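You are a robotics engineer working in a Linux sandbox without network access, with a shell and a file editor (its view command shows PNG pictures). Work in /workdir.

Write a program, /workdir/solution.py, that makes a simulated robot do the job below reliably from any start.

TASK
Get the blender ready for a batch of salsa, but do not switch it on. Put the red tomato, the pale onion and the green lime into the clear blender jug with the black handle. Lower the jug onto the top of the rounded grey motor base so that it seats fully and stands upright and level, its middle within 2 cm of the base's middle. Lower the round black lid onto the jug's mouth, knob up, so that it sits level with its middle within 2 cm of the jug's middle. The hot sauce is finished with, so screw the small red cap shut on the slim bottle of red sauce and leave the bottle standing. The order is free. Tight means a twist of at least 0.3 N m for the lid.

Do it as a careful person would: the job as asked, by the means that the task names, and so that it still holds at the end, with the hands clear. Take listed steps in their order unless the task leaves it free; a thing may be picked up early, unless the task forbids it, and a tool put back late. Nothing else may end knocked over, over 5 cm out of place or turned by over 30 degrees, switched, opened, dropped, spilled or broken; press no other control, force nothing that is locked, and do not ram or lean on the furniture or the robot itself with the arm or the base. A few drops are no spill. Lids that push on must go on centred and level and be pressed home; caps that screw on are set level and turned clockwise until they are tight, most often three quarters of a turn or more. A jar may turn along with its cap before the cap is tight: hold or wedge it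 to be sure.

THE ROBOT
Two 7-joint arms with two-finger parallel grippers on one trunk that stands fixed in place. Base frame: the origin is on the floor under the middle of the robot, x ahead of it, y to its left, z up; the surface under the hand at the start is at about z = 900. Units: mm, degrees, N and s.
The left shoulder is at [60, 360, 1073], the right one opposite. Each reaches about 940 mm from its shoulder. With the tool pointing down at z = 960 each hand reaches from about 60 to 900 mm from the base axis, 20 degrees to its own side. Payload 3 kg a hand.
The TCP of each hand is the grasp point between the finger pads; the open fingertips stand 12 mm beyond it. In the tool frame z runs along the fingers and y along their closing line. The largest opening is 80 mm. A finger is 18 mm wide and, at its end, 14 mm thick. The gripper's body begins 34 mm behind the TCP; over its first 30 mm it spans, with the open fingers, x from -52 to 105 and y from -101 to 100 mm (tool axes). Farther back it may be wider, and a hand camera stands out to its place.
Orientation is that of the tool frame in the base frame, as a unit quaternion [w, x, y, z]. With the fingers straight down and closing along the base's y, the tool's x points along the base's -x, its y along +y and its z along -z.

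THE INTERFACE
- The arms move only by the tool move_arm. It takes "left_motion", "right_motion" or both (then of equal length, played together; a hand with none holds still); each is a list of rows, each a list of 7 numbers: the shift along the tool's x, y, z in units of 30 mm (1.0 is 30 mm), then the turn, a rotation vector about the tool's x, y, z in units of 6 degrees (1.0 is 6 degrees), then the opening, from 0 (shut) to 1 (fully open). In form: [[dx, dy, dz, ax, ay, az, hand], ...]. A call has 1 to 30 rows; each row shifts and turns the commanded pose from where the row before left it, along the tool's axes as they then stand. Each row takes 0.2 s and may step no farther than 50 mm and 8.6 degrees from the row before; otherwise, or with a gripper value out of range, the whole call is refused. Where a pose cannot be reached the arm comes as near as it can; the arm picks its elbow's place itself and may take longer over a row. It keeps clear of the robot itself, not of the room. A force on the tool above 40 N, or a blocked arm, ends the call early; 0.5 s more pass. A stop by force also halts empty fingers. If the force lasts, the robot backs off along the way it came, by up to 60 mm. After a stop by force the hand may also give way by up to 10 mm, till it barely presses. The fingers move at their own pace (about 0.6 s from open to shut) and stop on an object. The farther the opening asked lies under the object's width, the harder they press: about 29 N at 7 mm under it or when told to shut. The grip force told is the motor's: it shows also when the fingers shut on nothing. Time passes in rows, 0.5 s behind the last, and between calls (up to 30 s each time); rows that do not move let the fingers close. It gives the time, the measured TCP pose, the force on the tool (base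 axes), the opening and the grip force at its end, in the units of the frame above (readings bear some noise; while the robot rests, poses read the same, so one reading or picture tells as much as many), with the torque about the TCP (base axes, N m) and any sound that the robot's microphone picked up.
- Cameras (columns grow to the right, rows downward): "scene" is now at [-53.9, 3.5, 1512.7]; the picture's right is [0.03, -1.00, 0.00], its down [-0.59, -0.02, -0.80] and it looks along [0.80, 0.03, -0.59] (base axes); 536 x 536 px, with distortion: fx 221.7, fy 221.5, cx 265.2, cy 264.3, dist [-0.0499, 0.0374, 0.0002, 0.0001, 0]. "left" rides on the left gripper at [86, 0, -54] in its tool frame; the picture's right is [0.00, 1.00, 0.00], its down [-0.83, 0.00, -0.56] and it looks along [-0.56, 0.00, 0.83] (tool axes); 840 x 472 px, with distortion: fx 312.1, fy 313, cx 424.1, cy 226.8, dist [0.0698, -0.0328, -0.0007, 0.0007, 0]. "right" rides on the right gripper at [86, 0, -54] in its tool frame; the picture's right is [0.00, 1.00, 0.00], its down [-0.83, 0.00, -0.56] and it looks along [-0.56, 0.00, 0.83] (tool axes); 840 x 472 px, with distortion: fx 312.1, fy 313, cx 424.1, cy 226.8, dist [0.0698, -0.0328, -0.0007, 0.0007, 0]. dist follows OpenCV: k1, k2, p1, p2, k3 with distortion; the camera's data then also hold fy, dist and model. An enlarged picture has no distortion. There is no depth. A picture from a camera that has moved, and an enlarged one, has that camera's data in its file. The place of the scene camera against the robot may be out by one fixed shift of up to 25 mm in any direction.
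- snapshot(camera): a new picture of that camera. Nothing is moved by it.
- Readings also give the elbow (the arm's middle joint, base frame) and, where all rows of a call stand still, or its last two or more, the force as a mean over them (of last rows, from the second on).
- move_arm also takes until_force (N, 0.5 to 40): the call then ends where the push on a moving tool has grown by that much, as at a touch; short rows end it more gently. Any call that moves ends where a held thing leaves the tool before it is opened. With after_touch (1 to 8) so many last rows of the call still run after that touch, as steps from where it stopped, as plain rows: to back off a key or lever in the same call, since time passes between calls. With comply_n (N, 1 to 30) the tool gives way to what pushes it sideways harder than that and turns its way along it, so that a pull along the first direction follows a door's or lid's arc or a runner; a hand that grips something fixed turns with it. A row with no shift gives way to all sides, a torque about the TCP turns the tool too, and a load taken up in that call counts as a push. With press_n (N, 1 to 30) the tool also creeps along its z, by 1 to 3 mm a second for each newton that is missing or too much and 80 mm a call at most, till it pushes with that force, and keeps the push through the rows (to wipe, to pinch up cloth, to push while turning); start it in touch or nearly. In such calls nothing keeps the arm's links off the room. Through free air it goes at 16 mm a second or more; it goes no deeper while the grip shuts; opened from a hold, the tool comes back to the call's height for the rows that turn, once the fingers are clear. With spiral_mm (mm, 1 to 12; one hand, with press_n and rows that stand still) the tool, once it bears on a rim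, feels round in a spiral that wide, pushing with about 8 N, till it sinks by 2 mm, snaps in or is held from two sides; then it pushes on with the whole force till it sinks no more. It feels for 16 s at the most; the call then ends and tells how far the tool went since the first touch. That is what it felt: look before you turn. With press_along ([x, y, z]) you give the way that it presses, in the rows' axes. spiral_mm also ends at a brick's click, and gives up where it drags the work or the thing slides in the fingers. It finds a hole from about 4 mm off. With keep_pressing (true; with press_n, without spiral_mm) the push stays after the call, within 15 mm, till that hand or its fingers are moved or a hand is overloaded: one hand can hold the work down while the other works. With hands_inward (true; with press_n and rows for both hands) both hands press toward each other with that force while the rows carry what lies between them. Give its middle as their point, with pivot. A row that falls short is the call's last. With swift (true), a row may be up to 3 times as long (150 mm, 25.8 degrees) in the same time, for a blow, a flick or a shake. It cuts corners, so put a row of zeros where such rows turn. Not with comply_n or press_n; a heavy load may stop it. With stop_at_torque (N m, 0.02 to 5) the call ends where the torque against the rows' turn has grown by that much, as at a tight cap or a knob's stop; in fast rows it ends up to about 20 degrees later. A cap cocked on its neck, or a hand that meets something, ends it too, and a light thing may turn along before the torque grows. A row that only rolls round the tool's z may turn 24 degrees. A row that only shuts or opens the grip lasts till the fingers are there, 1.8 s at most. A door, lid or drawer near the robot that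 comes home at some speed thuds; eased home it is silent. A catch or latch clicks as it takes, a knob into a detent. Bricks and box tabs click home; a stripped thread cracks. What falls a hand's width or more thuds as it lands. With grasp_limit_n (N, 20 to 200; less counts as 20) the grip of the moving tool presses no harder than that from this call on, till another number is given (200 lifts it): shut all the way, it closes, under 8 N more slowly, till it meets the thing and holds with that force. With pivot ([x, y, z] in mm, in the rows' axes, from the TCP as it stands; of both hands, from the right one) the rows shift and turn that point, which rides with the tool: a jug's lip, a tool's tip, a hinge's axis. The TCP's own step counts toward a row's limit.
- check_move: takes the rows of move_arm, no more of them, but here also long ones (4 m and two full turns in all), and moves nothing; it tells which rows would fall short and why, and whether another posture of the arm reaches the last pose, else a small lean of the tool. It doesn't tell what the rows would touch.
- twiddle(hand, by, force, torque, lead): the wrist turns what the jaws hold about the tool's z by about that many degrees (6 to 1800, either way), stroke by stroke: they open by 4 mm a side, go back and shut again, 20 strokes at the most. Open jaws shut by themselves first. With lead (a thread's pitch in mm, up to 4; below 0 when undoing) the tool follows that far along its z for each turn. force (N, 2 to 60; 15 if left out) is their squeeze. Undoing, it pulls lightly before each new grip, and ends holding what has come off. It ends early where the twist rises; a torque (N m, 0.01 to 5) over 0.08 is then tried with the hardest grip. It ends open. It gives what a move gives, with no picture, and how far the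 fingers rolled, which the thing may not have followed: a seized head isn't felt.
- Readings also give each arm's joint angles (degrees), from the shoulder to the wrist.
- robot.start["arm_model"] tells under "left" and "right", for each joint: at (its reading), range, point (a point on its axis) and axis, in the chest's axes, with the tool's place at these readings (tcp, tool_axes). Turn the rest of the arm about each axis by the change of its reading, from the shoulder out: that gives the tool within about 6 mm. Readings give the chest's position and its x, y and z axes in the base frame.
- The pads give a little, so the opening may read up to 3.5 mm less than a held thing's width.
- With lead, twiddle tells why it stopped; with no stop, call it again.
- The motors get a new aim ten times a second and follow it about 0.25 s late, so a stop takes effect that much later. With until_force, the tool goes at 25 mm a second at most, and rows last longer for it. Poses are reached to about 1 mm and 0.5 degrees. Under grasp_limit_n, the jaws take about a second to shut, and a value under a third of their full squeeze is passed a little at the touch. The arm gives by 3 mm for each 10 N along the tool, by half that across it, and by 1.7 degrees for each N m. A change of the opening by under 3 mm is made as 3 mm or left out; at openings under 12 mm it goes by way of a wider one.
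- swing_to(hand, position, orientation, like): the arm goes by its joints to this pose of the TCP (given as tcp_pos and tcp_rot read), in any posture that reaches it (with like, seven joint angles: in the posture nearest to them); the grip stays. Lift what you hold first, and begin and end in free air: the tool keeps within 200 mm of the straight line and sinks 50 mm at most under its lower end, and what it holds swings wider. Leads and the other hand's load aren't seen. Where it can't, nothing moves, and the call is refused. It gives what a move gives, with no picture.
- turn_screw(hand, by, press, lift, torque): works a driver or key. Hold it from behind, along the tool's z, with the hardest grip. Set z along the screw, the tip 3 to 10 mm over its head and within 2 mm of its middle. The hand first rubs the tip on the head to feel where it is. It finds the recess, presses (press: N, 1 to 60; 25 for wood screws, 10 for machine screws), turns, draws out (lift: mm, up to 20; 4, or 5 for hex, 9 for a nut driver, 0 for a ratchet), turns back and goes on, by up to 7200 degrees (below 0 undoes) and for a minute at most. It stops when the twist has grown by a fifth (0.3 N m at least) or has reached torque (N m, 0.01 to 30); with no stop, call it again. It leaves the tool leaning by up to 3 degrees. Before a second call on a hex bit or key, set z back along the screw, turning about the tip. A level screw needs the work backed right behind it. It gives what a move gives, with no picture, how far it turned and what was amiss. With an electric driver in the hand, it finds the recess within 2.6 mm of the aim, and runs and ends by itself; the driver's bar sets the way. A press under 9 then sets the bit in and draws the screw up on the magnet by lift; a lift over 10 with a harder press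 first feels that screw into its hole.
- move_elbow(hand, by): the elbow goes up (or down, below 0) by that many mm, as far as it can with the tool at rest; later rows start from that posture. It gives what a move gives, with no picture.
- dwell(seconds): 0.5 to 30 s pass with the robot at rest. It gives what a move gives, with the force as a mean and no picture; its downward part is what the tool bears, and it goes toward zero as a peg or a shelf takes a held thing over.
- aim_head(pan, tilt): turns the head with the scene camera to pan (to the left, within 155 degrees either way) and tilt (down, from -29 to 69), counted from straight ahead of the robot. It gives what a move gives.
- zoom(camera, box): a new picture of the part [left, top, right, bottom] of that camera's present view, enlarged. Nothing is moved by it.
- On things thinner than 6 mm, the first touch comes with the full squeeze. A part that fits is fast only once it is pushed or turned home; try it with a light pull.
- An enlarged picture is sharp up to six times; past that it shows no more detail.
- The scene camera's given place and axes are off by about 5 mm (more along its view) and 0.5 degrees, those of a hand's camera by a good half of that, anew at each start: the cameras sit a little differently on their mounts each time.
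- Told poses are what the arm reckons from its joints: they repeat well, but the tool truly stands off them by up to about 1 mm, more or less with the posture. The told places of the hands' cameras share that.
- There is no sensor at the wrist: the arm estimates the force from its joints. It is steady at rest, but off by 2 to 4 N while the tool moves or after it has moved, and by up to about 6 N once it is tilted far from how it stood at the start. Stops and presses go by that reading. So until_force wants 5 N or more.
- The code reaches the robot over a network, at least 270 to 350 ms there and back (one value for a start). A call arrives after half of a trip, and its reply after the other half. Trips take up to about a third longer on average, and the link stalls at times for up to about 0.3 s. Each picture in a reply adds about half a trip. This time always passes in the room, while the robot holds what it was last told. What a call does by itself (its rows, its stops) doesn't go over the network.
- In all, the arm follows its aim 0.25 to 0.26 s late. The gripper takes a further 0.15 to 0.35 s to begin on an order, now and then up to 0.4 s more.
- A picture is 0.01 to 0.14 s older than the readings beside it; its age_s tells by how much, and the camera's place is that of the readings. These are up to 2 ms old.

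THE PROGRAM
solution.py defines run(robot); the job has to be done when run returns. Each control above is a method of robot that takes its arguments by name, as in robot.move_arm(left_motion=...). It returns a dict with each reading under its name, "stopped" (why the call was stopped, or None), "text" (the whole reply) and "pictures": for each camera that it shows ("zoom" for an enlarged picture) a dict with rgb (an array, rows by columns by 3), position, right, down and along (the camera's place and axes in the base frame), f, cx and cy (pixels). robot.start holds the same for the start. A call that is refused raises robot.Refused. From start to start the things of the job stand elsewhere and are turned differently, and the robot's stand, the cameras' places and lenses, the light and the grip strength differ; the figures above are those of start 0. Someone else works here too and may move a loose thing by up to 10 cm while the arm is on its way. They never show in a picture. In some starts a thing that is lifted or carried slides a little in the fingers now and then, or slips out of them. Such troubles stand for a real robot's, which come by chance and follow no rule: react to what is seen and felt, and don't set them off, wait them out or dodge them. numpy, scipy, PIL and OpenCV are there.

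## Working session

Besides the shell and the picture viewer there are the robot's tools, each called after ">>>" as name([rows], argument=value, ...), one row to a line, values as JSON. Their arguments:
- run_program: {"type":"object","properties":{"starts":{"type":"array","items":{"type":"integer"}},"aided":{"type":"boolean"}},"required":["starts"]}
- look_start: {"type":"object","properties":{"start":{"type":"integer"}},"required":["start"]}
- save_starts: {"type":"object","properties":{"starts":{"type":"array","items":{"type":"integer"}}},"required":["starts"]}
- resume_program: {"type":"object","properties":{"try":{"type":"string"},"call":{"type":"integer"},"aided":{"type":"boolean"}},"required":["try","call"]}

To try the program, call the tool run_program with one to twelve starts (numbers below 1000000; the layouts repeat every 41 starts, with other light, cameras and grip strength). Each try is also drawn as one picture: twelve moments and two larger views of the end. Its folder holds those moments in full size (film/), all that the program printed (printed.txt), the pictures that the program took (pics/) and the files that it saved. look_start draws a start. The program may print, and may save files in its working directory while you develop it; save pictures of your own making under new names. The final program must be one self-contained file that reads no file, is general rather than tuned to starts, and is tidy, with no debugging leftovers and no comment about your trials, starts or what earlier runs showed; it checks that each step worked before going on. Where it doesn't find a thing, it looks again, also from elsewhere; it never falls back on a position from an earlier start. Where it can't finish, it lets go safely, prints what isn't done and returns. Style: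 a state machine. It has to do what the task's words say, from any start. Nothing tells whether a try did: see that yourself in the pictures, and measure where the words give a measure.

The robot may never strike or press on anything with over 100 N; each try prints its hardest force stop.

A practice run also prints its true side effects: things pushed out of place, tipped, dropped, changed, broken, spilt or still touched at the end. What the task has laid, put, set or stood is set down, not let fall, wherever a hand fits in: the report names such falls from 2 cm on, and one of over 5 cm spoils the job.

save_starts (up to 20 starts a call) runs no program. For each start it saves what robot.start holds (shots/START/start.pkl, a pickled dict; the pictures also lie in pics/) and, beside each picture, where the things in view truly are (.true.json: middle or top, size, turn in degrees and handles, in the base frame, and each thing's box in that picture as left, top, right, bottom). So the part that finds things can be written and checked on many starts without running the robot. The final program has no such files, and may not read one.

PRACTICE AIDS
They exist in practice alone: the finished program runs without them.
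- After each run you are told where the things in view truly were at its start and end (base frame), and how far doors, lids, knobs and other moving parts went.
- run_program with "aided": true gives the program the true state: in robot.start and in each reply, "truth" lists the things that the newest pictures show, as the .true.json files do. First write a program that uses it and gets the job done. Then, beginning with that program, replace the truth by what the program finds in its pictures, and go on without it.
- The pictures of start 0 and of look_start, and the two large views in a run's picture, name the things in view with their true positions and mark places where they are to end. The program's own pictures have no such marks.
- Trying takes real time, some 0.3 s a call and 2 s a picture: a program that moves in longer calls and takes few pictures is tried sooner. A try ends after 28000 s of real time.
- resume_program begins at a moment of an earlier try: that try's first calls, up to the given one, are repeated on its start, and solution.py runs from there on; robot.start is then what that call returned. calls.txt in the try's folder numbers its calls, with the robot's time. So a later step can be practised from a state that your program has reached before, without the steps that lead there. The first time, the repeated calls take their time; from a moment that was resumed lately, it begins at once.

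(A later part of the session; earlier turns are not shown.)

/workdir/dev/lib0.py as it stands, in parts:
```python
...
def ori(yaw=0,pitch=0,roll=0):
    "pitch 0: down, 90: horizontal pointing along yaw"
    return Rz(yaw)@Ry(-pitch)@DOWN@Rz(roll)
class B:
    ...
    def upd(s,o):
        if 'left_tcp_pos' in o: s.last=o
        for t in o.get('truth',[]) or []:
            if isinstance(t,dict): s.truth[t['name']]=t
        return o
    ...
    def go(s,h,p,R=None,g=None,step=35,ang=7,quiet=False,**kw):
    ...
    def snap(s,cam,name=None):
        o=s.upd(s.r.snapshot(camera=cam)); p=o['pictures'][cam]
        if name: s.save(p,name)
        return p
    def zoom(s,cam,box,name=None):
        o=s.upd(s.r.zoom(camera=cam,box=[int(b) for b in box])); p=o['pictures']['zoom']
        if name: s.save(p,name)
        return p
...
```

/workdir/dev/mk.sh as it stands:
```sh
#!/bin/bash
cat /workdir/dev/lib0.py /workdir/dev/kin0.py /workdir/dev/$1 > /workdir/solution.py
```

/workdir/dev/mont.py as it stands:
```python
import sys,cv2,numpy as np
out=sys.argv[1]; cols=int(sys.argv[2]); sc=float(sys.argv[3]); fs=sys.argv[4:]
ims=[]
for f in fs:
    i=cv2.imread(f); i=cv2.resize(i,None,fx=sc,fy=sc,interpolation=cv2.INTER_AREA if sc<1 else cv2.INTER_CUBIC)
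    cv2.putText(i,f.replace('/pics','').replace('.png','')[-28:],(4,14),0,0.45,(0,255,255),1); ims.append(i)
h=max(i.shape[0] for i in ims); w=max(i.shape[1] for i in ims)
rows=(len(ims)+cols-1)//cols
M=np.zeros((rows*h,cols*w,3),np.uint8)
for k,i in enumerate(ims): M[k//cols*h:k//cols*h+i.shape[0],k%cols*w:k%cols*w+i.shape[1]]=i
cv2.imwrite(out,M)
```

```bash
cd /workdir; d=$(ls -d runs/*|tail -1); cat $d/printed.txt | sed 's/ q \[[^]]*\]//' | cut -c1-250;  python3 dev/mont.py v/a.png 3 0.8 $d/{held,held2,onion,tomato,lid,over,seated,lidover,end}.png
```

```text
go right t 2.6 tgt [ 350. -350. 1400.] at [349.4, -350.7, 1399.8] dR [ 0.1 -0.1 -0.2] F [0.3, 2.6, 0.2] T [-0.32, 0.04, -0.18] op 80.0 gf 0.1 stop None []
go left t 6.6 tgt [ 657.  294. 1200.] at [589.7, 278.1, 1232.9] dR [0. 0. 0.] F [0.7, -0.4, -0.8] T [0.26, 0.01, -0.12] op 40.0 gf 0.1 stop stopped in row 12 (left hand): the arm was blocked (hand on something outside); the commanded pose is now the 
go left t 8.4 tgt [ 657.  294. 1080.] at [656.4, 293.7, 1080.5] dR [ 0.3 -0.2  0.1] F [0.0, -0.9, -0.4] T [-0.06, 0.05, 0.14] op 40.0 gf 0.1 stop None ['stops so far: 1']
grip left t 10.2 tgt None at [657.0, 293.8, 1080.8] dR [ 0.2 -1.   0. ] F [-0.5, -0.7, 0.8] T [0.09, -0.67, 0.01] op 3.2 gf 37.3 stop None ['stops so far: 1']
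dwell left t 12.0 tgt None at [657.0, 293.8, 1080.8] dR [ 0.2 -1.1  0. ] F [-0.8, -0.7, 1.8] T [0.07, -0.72, 0.01] op 3.2 gf 36.8 stop None ['stops so far: 1']
   truth blender jug [[722.0, 269.0, 1003.0], -90.0, 0, [900.0, 1106.0]]
go left t 14.4 tgt [ 657.  294. 1120.] at [656.5, 293.8, 1119.7] dR [ 0.2  0.2 -0.1] F [0.6, -0.1, -8.8] T [0.26, 0.45, 0.1] op 2.9 gf 37.4 stop None ['stops so far: 1']
dwell left t 16.3 tgt None at [656.7, 294.0, 1119.9] dR [ 0.2  0.1 -0.1] F [0.5, -0.3, -8.6] T [0.3, 0.52, 0.12] op 2.9 gf 36.7 stop None ['stops so far: 1']
   truth blender jug [[718.0, 269.0, 1038.0], -90.0, 3, [932.0, 1145.0]]
go left t 18.2 tgt [ 657.  294. 1260.] at [656.3, 294.2, 1188.4] dR [0. 0. 0.] F [0.4, -0.7, -1.3] T [0.19, -0.14, 0.0] op 0.0 gf 28.4 stop stopped in row 4 (left hand): the held thing left the tool; the commanded pose is now the measured one ['stops
dwell left t 20.1 tgt None at [656.7, 294.1, 1188.2] dR [ 0.   0.2 -0. ] F [0.8, 0.2, -1.4] T [0.03, 0.05, 0.18] op 0.0 gf 28.4 stop None ['stops so far: 1']
   truth blender jug [[699.0, 271.0, 1003.0], -142.0, 0, [900.0, 1106.0]]
   truth blender jug [[699.0, 271.0, 1003.0], -142.0, 0, [900.0, 1105.0]]
go left t 25.1 tgt [ 473.   82. 1260.] at [474.0, 81.7, 1260.0] dR [ 0.3 -0.1  0.3] F [0.6, 0.2, -1.2] T [0.07, 0.21, 0.11] op 0.0 gf 28.4 stop None ['stops so far: 1']
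dwell left t 27.0 tgt None at [473.9, 81.5, 1259.9] dR [0.2 0.  0.3] F [0.3, 0.0, -1.1] T [-0.06, 0.11, 0.08] op 0.0 gf 28.7 stop None ['stops so far: 1']
   truth blender jug [[699.0, 271.0, 1003.0], -142.0, 0, [900.0, 1105.0]]
   truth blender jug [[699.0, 271.0, 1003.0], -142.0, 0, [900.0, 1105.0]]
go left t 32.0 tgt [ 473.   82. 1220.] at [473.1, 81.3, 1219.9] dR [0.2 0.  0.3] F [-0.2, 0.4, 0.0] T [-0.04, -0.09, 0.19] op 0.0 gf 28.8 stop None ['stops so far: 1']
dwell left t 33.9 tgt None at [473.1, 81.4, 1220.1] dR [ 0.2 -0.1  0.3] F [-0.2, 0.6, -0.1] T [-0.05, -0.1, 0.19] op 0.0 gf 28.8 stop None ['stops so far: 1']
   truth blender jug [[699.0, 271.0, 1003.0], -142.0, 0, [900.0, 1105.0]]
grip left t 36.2 tgt None at [473.1, 81.4, 1220.1] dR [ 0.2 -0.1  0.3] F [-0.2, 0.5, -0.2] T [-0.04, -0.1, 0.19] op 40.0 gf 0.1 stop None ['stops so far: 1']
   truth blender jug [[699.0, 271.0, 1003.0], -142.0, 0, [900.0, 1105.0]]
   truth blender [[540.0, 72.0, 975.0], -77.0, 0, [900.0, 1050.0]]
go left t 38.3 tgt [ 473.   82. 1300.] at [472.9, 81.9, 1299.6] dR [0.1 0.1 0.3] F [0.2, -0.3, -0.8] T [0.0, -0.06, -0.02] op 40.0 gf 0.0 stop None ['stops so far: 1']
   truth blender jug [[699.0, 271.0, 1003.0], -142.0, 0, [900.0, 1105.0]]
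   truth blender [[540.0, 72.0, 975.0], -77.0, 0, [900.0, 1050.0]]
go left t 43.5 tgt [ 340.  180. 1300.] at [339.6, 179.2, 1299.8] dR [ 0.   0.  -0.1] F [1.9, -0.6, 0.3] T [0.17, 0.22, 0.09] op 80.0 gf 0.0 stop None ['stops so far: 1']
go left t 46.0 tgt [ 340.  180. 1020.] at [339.8, 179.6, 1019.7] dR [0.1 0.1 0.1] F [-0.9, -1.1, -0.9] T [0.27, -0.12, 0.16] op 80.0 gf 0.1 stop None ['stops so far: 1']
go left t 48.4 tgt [340. 180. 945.] at [340.4, 179.4, 944.9] dR [0.  0.  0.2] F [-0.3, -0.3, 1.2] T [0.06, -0.26, -0.02] op 80.0 gf 0.0 stop None ['stops so far: 1']
grip left t 50.6 tgt None at [341.0, 178.3, 948.5] dR [-0.3 -0.1  0.2] F [0.8, -0.5, 8.5] T [0.18, 0.02, 0.2] op 67.4 gf 37.1 stop None ['stops so far: 1']
   truth onion [[340.0, 178.0, 939.0], -92.0, 1, [899.0, 979.0]]
go left t 52.4 tgt [ 340.  180. 1320.] at [340.2, 179.2, 1007.7] dR [0. 0. 0.] F [-1.0, -1.1, -2.2] T [0.14, 0.0, -0.02] op 17.8 gf 0.0 stop stopped in row 2 (left hand): the held thing left the tool; the commanded pose is now the measured one ['stop
   truth onion [[340.0, 180.0, 939.0], -90.0, 5, [896.0, 982.0]]
go left t 56.0 tgt [ 540.   80. 1320.] at [540.7, 79.9, 1319.9] dR [ 0.2 -0.2  0.3] F [-1.9, 0.7, -2.1] T [-0.03, 0.03, 0.02] op 0.0 gf 28.3 stop None ['stops so far: 1']
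go left t 60.5 tgt [ 540.   80. 1230.] at [540.3, 79.9, 1229.5] dR [ 0.2 -0.2  0.2] F [-0.4, 1.1, 0.1] T [-0.01, -0.12, -0.04] op 0.0 gf 28.2 stop None ['stops so far: 1']
grip left t 62.6 tgt None at [540.2, 79.9, 1229.7] dR [ 0.2 -0.2  0.2] F [-0.3, 1.0, 0.0] T [0.01, -0.12, -0.04] op 79.5 gf 0.0 stop None ['stops so far: 1']
   truth onion [[339.0, 181.0, 939.0], -90.0, 7, [895.0, 982.0]]
   truth blender jug [[699.0, 271.0, 1003.0], -142.0, 0, [900.0, 1105.0]]
go left t 64.5 tgt [ 540.   80. 1320.] at [540.4, 79.9, 1319.4] dR [ 0.1  0.  -0.2] F [-0.3, 0.2, -1.6] T [-0.06, -0.07, 0.02] op 79.5 gf 0.0 stop None ['stops so far: 1']
go left t 66.8 tgt [ 325.  -25. 1320.] at [325.5, -24.9, 1318.9] dR [ 0.2 -0.1  0. ] F [1.2, 0.4, -0.1] T [0.02, 0.11, 0.1] op 79.5 gf 0.0 stop None ['stops so far: 1']
go left t 70.1 tgt [325. -25. 925.] at [324.6, -24.5, 924.5] dR [ 0.1  0.1 -0.1] F [0.0, -1.0, -0.6] T [0.32, -0.05, 0.22] op 79.5 gf 0.1 stop None ['stops so far: 1']
grip left t 72.4 tgt None at [324.4, -24.5, 924.5] dR [ 0.1  0.1 -0.1] F [-0.2, -1.0, -0.8] T [0.08, -0.22, 0.09] op 45.9 gf 33.3 stop None ['stops so far: 1']
   truth tomato [[326.0, -25.0, 925.0], 106.0, 5, [897.0, 953.0]]
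go left t 76.3 tgt [ 325.  -25. 1320.] at [325.7, -25.4, 1319.3] dR [ 0.  -0.2 -0.2] F [0.3, -0.9, -2.3] T [0.11, 0.17, 0.07] op 42.6 gf 31.1 stop None ['stops so far: 1']
   truth tomato [[326.0, -25.0, 1321.0], 106.0, 4, [1293.0, 1348.0]]
go left t 79.2 tgt [ 540.   80. 1320.] at [540.5, 80.2, 1319.7] dR [-0.1  0.2  0.2] F [-0.3, -0.8, -2.9] T [0.09, 0.01, 0.03] op 42.6 gf 31.0 stop None ['stops so far: 1']
go left t 83.7 tgt [ 540.   80. 1230.] at [540.3, 79.5, 1230.2] dR [-0.1  0.1  0.2] F [1.1, -0.3, -0.8] T [0.21, 0.1, -0.12] op 42.6 gf 31.5 stop None ['stops so far: 1']
grip left t 85.6 tgt None at [540.4, 79.6, 1229.9] dR [-0.1  0.1  0.2] F [0.8, -0.3, 0.2] T [0.21, 0.04, -0.13] op 79.5 gf 0.0 stop None ['heard: thud', 'stops so far: 1']
   truth tomato [[541.0, 78.0, 1075.0], 107.0, 9, [1044.0, 1106.0]]
   truth onion [[339.0, 181.0, 939.0], -90.0, 7, [895.0, 982.0]]
   truth blender jug [[699.0, 271.0, 1003.0], -142.0, 0, [900.0, 1105.0]]
go left t 87.6 tgt [ 540.   80. 1320.] at [540.1, 79.7, 1318.9] dR [-0.1  0.1  0.2] F [0.6, 0.7, -2.4] T [0.05, 0.15, 0.05] op 79.5 gf 0.2 stop None ['stops so far: 1']
go left t 89.7 tgt [ 505.  268. 1320.] at [505.5, 267.4, 1320.0] dR [-0.2  0.1  0.1] F [0.0, 0.1, -1.4] T [0.07, 0.01, -0.02] op 79.5 gf 0.0 stop None ['stops so far: 1']
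go left t 92.5 tgt [505. 268. 980.] at [504.8, 267.6, 979.8] dR [0.  0.  0.1] F [0.2, 0.7, -0.1] T [-0.02, -0.09, 0.01] op 79.5 gf 0.0 stop None ['stops so far: 1']
go left t 96.1 tgt [505. 268. 925.] at [505.2, 268.3, 936.8] dR [0. 0. 0.] F [0.7, -0.7, -0.2] T [0.14, -0.14, 0.01] op 79.5 gf 0.0 stop stopped in row 13 (left hand): the force on the tool changed by as much as was asked; the commanded pose now lies
go left t 97.2 tgt [505.2 268.3 938.3] at [505.1, 268.2, 937.9] dR [ 0.  -0.1  0.1] F [0.3, -0.5, -1.6] T [0.09, -0.07, 0.19] op 79.5 gf 0.0 stop None ['stops so far: 1']
grip left t 99.5 tgt None at [505.1, 268.3, 937.9] dR [ 0.  -0.1  0.1] F [0.3, -0.6, -1.6] T [0.14, -0.1, 0.09] op 51.2 gf 36.6 stop None ['stops so far: 1']
   truth blender lid [[505.0, 269.0, 919.0], -177.0, 0, [900.0, 939.0]]
go left t 103.4 tgt [ 505.  268. 1330.] at [505.0, 268.1, 1329.3] dR [0.  0.  0.1] F [-0.3, -0.9, -2.6] T [0.27, -0.19, 0.09] op 51.2 gf 37.3 stop None ['stops so far: 1']
dwell left t 105.2 tgt None at [505.5, 268.0, 1329.4] dR [ 0.  -0.1  0.1] F [0.0, -0.8, -2.1] T [0.14, -0.08, 0.07] op 51.2 gf 37.0 stop None ['stops so far: 1']
   truth blender lid [[505.0, 269.0, 1311.0], -177.0, 0, [1291.0, 1331.0]]
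go left t 107.9 tgt [ 540.   80. 1330.] at [539.8, 79.8, 1329.7] dR [ 0.  -0.1  0.1] F [-0.9, 0.6, -2.2] T [0.05, -0.13, 0.04] op 51.2 gf 36.9 stop None ['stops so far: 1']
go left t 113.4 tgt [ 540.   80. 1260.] at [540.3, 79.6, 1258.3] dR [ 0.  -0.1  0.1] F [0.9, -0.8, -0.8] T [-0.03, 0.02, 0.22] op 51.2 gf 36.7 stop None ['stops so far: 1']
   truth blender lid [[540.0, 81.0, 1240.0], -177.0, 0, [1221.0, 1260.0]]
   truth blender jug [[699.0, 271.0, 1003.0], -142.0, 0, [900.0, 1105.0]]
grip left t 115.6 tgt None at [540.3, 79.5, 1258.5] dR [ 0.  -0.1  0.1] F [0.5, -0.7, -0.1] T [0.03, -0.04, 0.21] op 80.0 gf 0.1 stop None ['heard: thud, thud', 'stops so far: 1']
go left t 117.4 tgt [ 540.   80. 1380.] at [540.3, 79.8, 1378.1] dR [ 0.  -0.1  0.1] F [0.4, 0.1, -1.3] T [0.03, 0.02, 0.11] op 80.0 gf 0.1 stop None ['stops so far: 1']
   truth blender lid [[563.0, 172.0, 972.0], 169.0, 83, [874.0, 1071.0]]
   truth blender jug [[699.0, 271.0, 1003.0], -142.0, 0, [900.0, 1105.0]]
```

View /workdir/v/a.png

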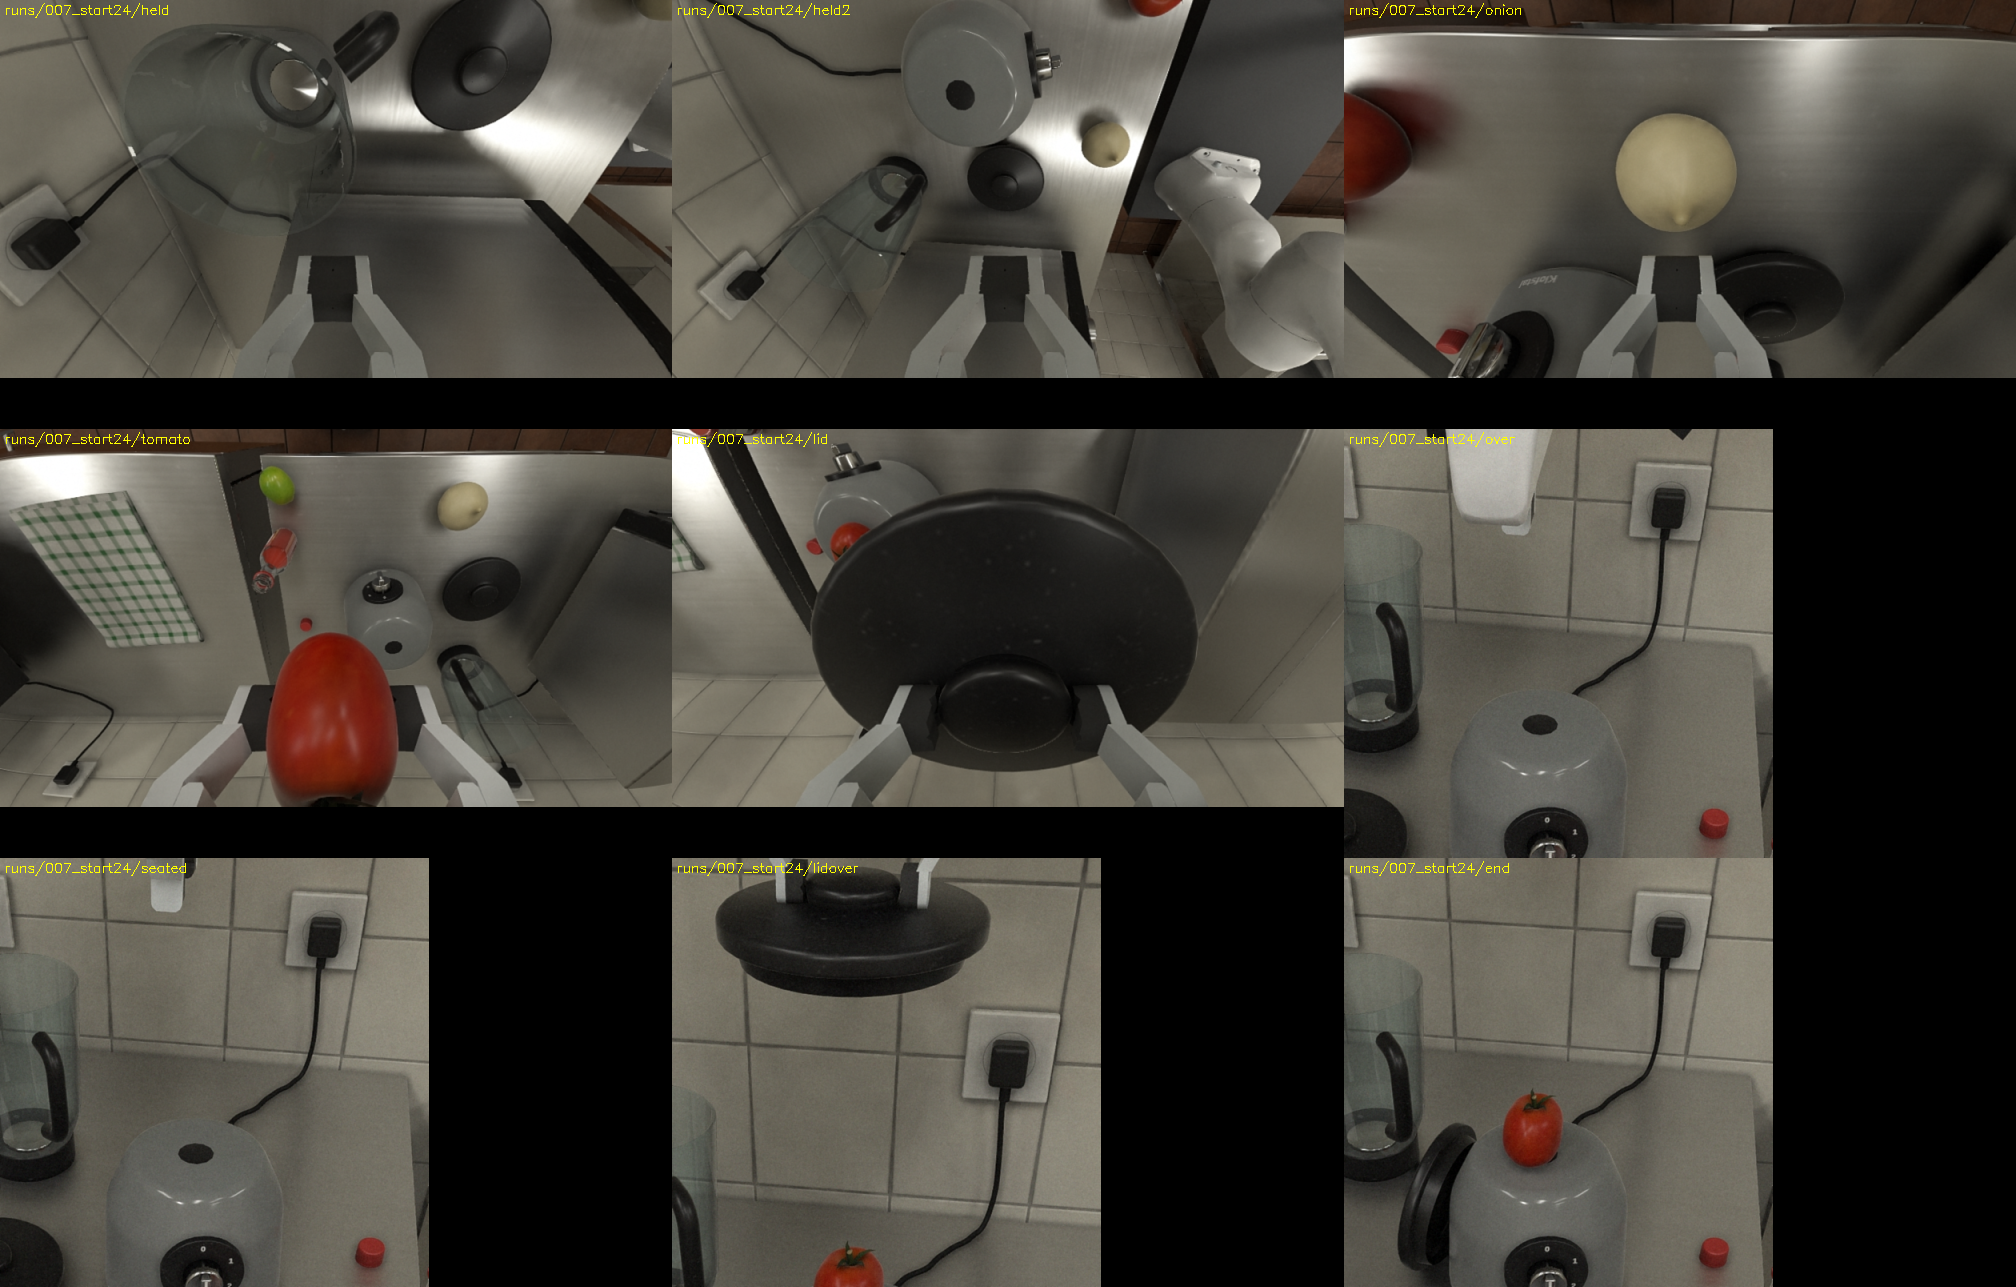

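View /workdir/runs/007_start24/film.png

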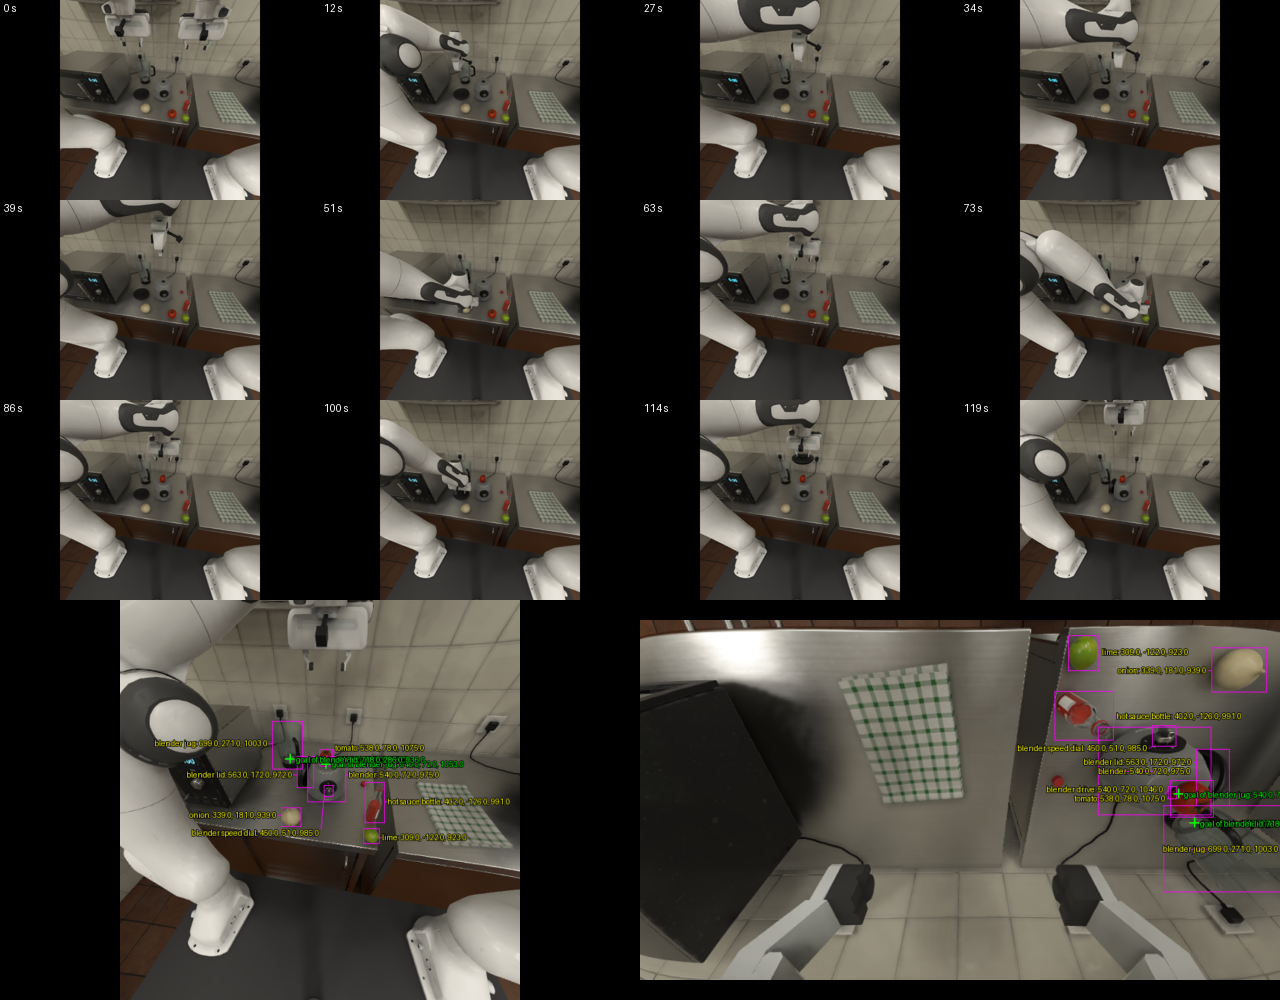

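```bash
cd /workdir; head -12 runs/007_start24/printed.txt | cut -c1-700; head -20 runs/007_start24/calls.txt
```

```text
go right t 2.6 tgt [ 350. -350. 1400.] at [349.4, -350.7, 1399.8] dR [ 0.1 -0.1 -0.2] F [0.3, 2.6, 0.2] T [-0.32, 0.04, -0.18] op 80.0 gf 0.1 q [17.7, -36.5, -8.0, 102.2, -5.1, 113.7, 9.3] stop None []
go left t 6.6 tgt [ 657.  294. 1200.] at [589.7, 278.1, 1232.9] dR [0. 0. 0.] F [0.7, -0.4, -0.8] T [0.26, 0.01, -0.12] op 40.0 gf 0.1 q [-0.1, -4.4, 8.5, 99.8, 0.7, 84.8, 76.2] stop stopped in row 12 (left hand): the arm was blocked (hand on something outside); the commanded pose is now the measured one ['the left wrist leant on something, up to 26 N', 'stops so far: 1', 'stopped in row 12 (left hand): the arm was blocked (hand on something outside); the commanded pose is now the measured one']
go left t 8.4 tgt [ 657.  294. 1080.] at [656.4, 293.7, 1080.5] dR [ 0.3 -0.2  0.1] F [0.0, -0.9, -0.4] T [-0.06, 0.05, 0.14] op 40.0 gf 0.1 q [-0.5, 8.6, 7.3, 106.2, -1.5, 65.1, 97.4] stop None ['stops so far: 1']
grip left t 10.2 tgt None at [657.0, 293.8, 1080.8] dR [ 0.2 -1.   0. ] F [-0.5, -0.7, 0.8] T [0.09, -0.67, 0.01] op 3.2 gf 37.3 q [-0.5, 8.2, 7.3, 106.9, -1.6, 63.9, 97.3] stop None ['stops so far: 1']
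dwell left t 12.0 tgt None at [657.0, 293.8, 1080.8] dR [ 0.2 -1.1  0. ] F [-0.8, -0.7, 1.8] T [0.07, -0.72, 0.01] op 3.2 gf 36.8 q [-0.5, 8.2, 7.3, 107.0, -1.6, 63.8, 97.3] stop None ['stops so far: 1']
   truth blender jug [[722.0, 269.0, 1003.0], -90.0, 0, [900.0, 1106.0]]
go left t 14.4 tgt [ 657.  294. 1120.] at [656.5, 293.8, 1119.7] dR [ 0.2  0.2 -0.1] F [0.6, -0.1, -8.8] T [0.26, 0.45, 0.1] op 2.9 gf 37.4 q [-0.4, 7.5, 7.2, 101.7, -1.2, 71.0, 97.1] stop None ['stops so far: 1']
dwell left t 16.3 tgt None at [656.7, 294.0, 1119.9] dR [ 0.2  0.1 -0.1] F [0.5, -0.3, -8.6] T [0.3, 0.52, 0.12] op 2.9 gf 36.7 q [-0.4, 7.5, 7.2, 101.7, -1.2, 70.9, 97.1] stop None ['stops so far: 1']
   truth blender jug [[718.0, 269.0, 1038.0], -90.0, 3, [932.0, 1145.0]]
go left t 18.2 tgt [ 657.  294. 1260.] at [656.3, 294.2, 1188.4] dR [0. 0. 0.] F [0.4, -0.7, -1.3] T [0.19, -0.14, 0.0] op 0.0 gf 28.4 q [-0.4, 5.4, 7.1, 95.0, -0.7, 77.5, 96.7] stop stopped in row 4 (left hand): the held thing left the tool; the commanded pose is now the measured one ['stops so far: 1', 'stopped in row 4 (left hand): the held thing left the tool; the commanded pose is now the measured one']
dwell left t 20.1 tgt None at [656.7, 294.1, 1188.2] dR [ 0.   0.2 -0. ] F [0.8, 0.2, -1.4] T [0.03, 0.05, 0.18] op 0.0 gf 28.4 q [-0.4, 5.6, 7.1, 94.7, -0.7, 77.7, 96.7] stop None ['stops so far: 1']
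   truth blender jug [[699.0, 271.0, 1003.0], -142.0, 0, [900.0, 1106.0]]
1 2.6 s move_arm
2 6.6 s move_arm
3 8.4 s move_arm
4 10.2 s move_arm
5 12.0 s dwell
6 12.4 s snapshot
7 14.4 s move_arm
8 16.3 s dwell
9 16.6 s snapshot
10 18.2 s move_arm
11 20.1 s dwell
12 20.4 s snapshot
13 21.0 s snapshot
14 25.1 s move_arm
15 27.0 s dwell
16 27.3 s snapshot
17 27.9 s snapshot
18 28.4 s snapshot
19 28.9 s zoom
20 32.0 s move_arm
```

```bash
cd /workdir; cat > dev/e5.py <<'E'
def run(robot):
    b=B(robot); A=np.array
    b.go('right',[400,-500,1300],ori(0,0)); b.snap('right','r0')
    b.go('right',[450,-400,1350],ori(0,45)); b.snap('right','r1')
    b.go('right',[500,-150,1350],ori(40,50)); b.snap('right','r2')
    b.go('right',[550,-250,1200],ori(60,60)); b.snap('right','r3')
    b.go('right',[400,-500,1200],ori(0,0))
    b.go('left',[450,100,1400],ori(0,30)); b.snap('left','l1')
    b.go('left',[450,400,1400],ori(0,30)); b.snap('left','l2')
    b.go('left',[400,600,1400],ori(0,0)); b.snap('left','l3')
    b.go('left',[300,550,1300],ori(0,0)); b.snap('left','l4')
    b.snap('scene','s0')
    b.upd(robot.aim_head(pan=0,tilt=10)); b.snap('scene','s1')
    b.zoom('scene',[100,100,440,440],'s2')
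    b.upd(robot.aim_head(pan=0,tilt=69)); b.snap('scene','s3')
    b.upd(robot.aim_head(pan=-60,tilt=30)); b.snap('scene','s4')
    b.upd(robot.aim_head(pan=60,tilt=30)); b.snap('scene','s5')
E
dev/mk.sh e5.py
```

```text
(no output)
```

>>> run_program(starts=[0], aided=true)

```text
start 0: the program ran to its end; ended at 36 s after 27 calls; force stops 0; side effects: none; picture: runs/008_start0/film.png
truly, at the start (base frame, mm): tomato middle [522.0, -209.0, 925.0], turned 128.0 degrees; blender jug middle [663.0, 152.0, 1003.0], turned -90.0 degrees; onion middle [499.0, 9.0, 939.0], turned -109.0 degrees; lime middle [491.0, -109.0, 923.0], turned -28.0 degrees; blender middle [706.0, -102.0, 975.0], turned -101.0 degrees; blender lid middle [495.0, 204.0, 919.0], turned 97.0 degrees; hot sauce bottle middle [815.0, -246.0, 991.0], turned 56.0 degrees; microwave time dial middle [483.0, 362.0, 1057.0], turned to 0.0 degrees (shut 0.0, open 330.0)
truly, at the end (base frame, mm): tomato middle [522.0, -209.0, 925.0], turned 128.0 degrees; blender jug middle [663.0, 152.0, 1003.0], turned -90.0 degrees; onion middle [499.0, 9.0, 939.0], turned -109.0 degrees; lime middle [491.0, -109.0, 923.0], turned -28.0 degrees; blender middle [706.0, -102.0, 975.0], turned -101.0 degrees; blender lid middle [495.0, 204.0, 919.0], turned 97.0 degrees; hot sauce bottle middle [815.0, -246.0, 991.0], turned 56.0 degrees; microwave door middle [508.0, 606.0, 1051.0], turned to 0.0 degrees (shut 0.0, open 100.0); microwave time dial middle [483.0, 362.0, 1057.0], turned to 0.0 degrees (shut 0.0, open 330.0); tea towel middle [650.0, -628.0, 903.0], its own corners [[472.0, -532.0, 901.0], [474.0, -537.0, 903.0], [481.0, -535.0, 904.0], [486.0, -535.0, 906.0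]], 27% lying open; microwave stop button middle [492.0, 384.0, 949.0], slid to -0.0 (shut 0.0, open 2.0)
truly, parts that move: microwave time dial turns from 0 (shut) to 330 (open) degrees: 0 at the start, 0 to 0 on the way, 0 at the end; blender drive turns from 0 (shut) to 180 (open) degrees: -0 at the start, -0 to -0 on the way, -0 at the end; blender speed dial turns from 0 (shut) to 120 (open) degrees: 0 at the start, 0 to 0 on the way, 0 at the end; microwave door turns from 0 (shut) to 100 (open) degrees: 0 at the start, 0 to 0 on the way, 0 at the end; microwave stop button slides from 0 (shut) to 2 (open) mm: -0 at the start, -0 to -0 on the way, -0 at the end
go right t 2.5 tgt [ 400. -500. 1300.] at [399.6, -500.8, 1300.2] dR [0.1 0.  0.1] F [0.9, -0.3, 0.9] T [-0.06, -0.01, 0.14] op 79.9 gf 0.0 q [-1.2, -32.7, -14.3, 115.2, -7.6, 96.6, -14.2] stop None []
go right t 5.3 tgt [ 450. -400. 1350.] at [449.4, -400.0, 1350.8] dR [ 0.1 -0.  -0.1] F [-1.4, -3.1, 0.8] T [-0.01, -0.29, 0.58] op 79.9 gf 0.1 q [1.1, -51.9, -5.5, 138.8, -1.8, 47.9, -3.3] stop None []
go right t 8.3 tgt [ 500. -150. 1350.] at [499.5, -149.6, 1350.5] dR [-0.4  0.   0.1] F [-1.9, -2.3, 0.6] T [-0.03, -0.17, -0.13] op 79.9 gf 0.1 q [31.4, -35.5, -6.4, 131.0, 13.5, 36.5, -23.0] stop None []
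go right t 10.9 tgt [ 550. -250. 1200.] at [550.1, -249.8, 1199.8] dR [ 0.3 -0.   0.1] F [-1.9, -1.3, 2.1] T [-0.47, 0.12, 0.06] op 79.9 gf 0.1 q [60.8, -42.0, -49.2, 143.1, 29.8, 27.6, -74.1] stop None []
go right t 14.8 tgt [ 400. -500. 1200.] at [399.6, -500.2, 1200.1] dR [ 0.  -0.1 -0.3] F [0.7, 0.0, 1.6] T [-0.08, -0.1, 0.13] op 79.9 gf 0.0 q [0.2, -36.8, -16.9, 132.7, -10.1, 82.9, -11.9] stop None []
go left t 16.6 tgt [ 450.  100. 1400.] at [449.7, 100.1, 1400.2] dR [ 0.1 -0.   0. ] F [-2.0, 0.3, 0.8] T [-0.16, 0.12, -0.09] op 79.9 gf 0.1 q [26.6, -25.2, 10.3, 104.3, -13.6, 76.5, 37.2] stop None []
go left t 19.8 tgt [ 450.  400. 1400.] at [449.0, 399.8, 1400.1] dR [-0.1 -0.2 -0.3] F [-2.9, -1.3, 3.8] T [0.12, -0.12, -0.09] op 79.9 gf 0.0 q [22.5, -43.5, -16.2, 116.9, -15.3, 75.2, 7.4] stop None []
go left t 22.3 tgt [ 400.  600. 1400.] at [399.5, 599.0, 1400.5] dR [ 0.  -0.3 -0.1] F [-1.3, -1.4, 0.8] T [0.17, -0.1, -0.25] op 79.9 gf 0.0 q [24.1, -23.8, -40.1, 85.4, -16.2, 112.1, -19.9] stop None []
go left t 24.6 tgt [ 300.  550. 1300.] at [299.9, 549.2, 1299.7] dR [ 0.3 -0.2  0. ] F [-0.4, -1.0, 1.0] T [0.01, -0.02, -0.18] op 79.9 gf 0.1 q [14.7, -51.7, -27.1, 121.2, -22.1, 105.8, -9.3] stop None []
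```

```bash
cd /workdir; d=$(ls -d runs/*|tail -1); python3 dev/mont.py v/a.png 2 1 $d/{r0,r1,r2,r3,l1,l2,l3,l4}.png; python3 dev/mont.py v/b.png 3 1 $d/{s0,s1,s2,s3,s4,s5}.png
```

```text
(no output)
```

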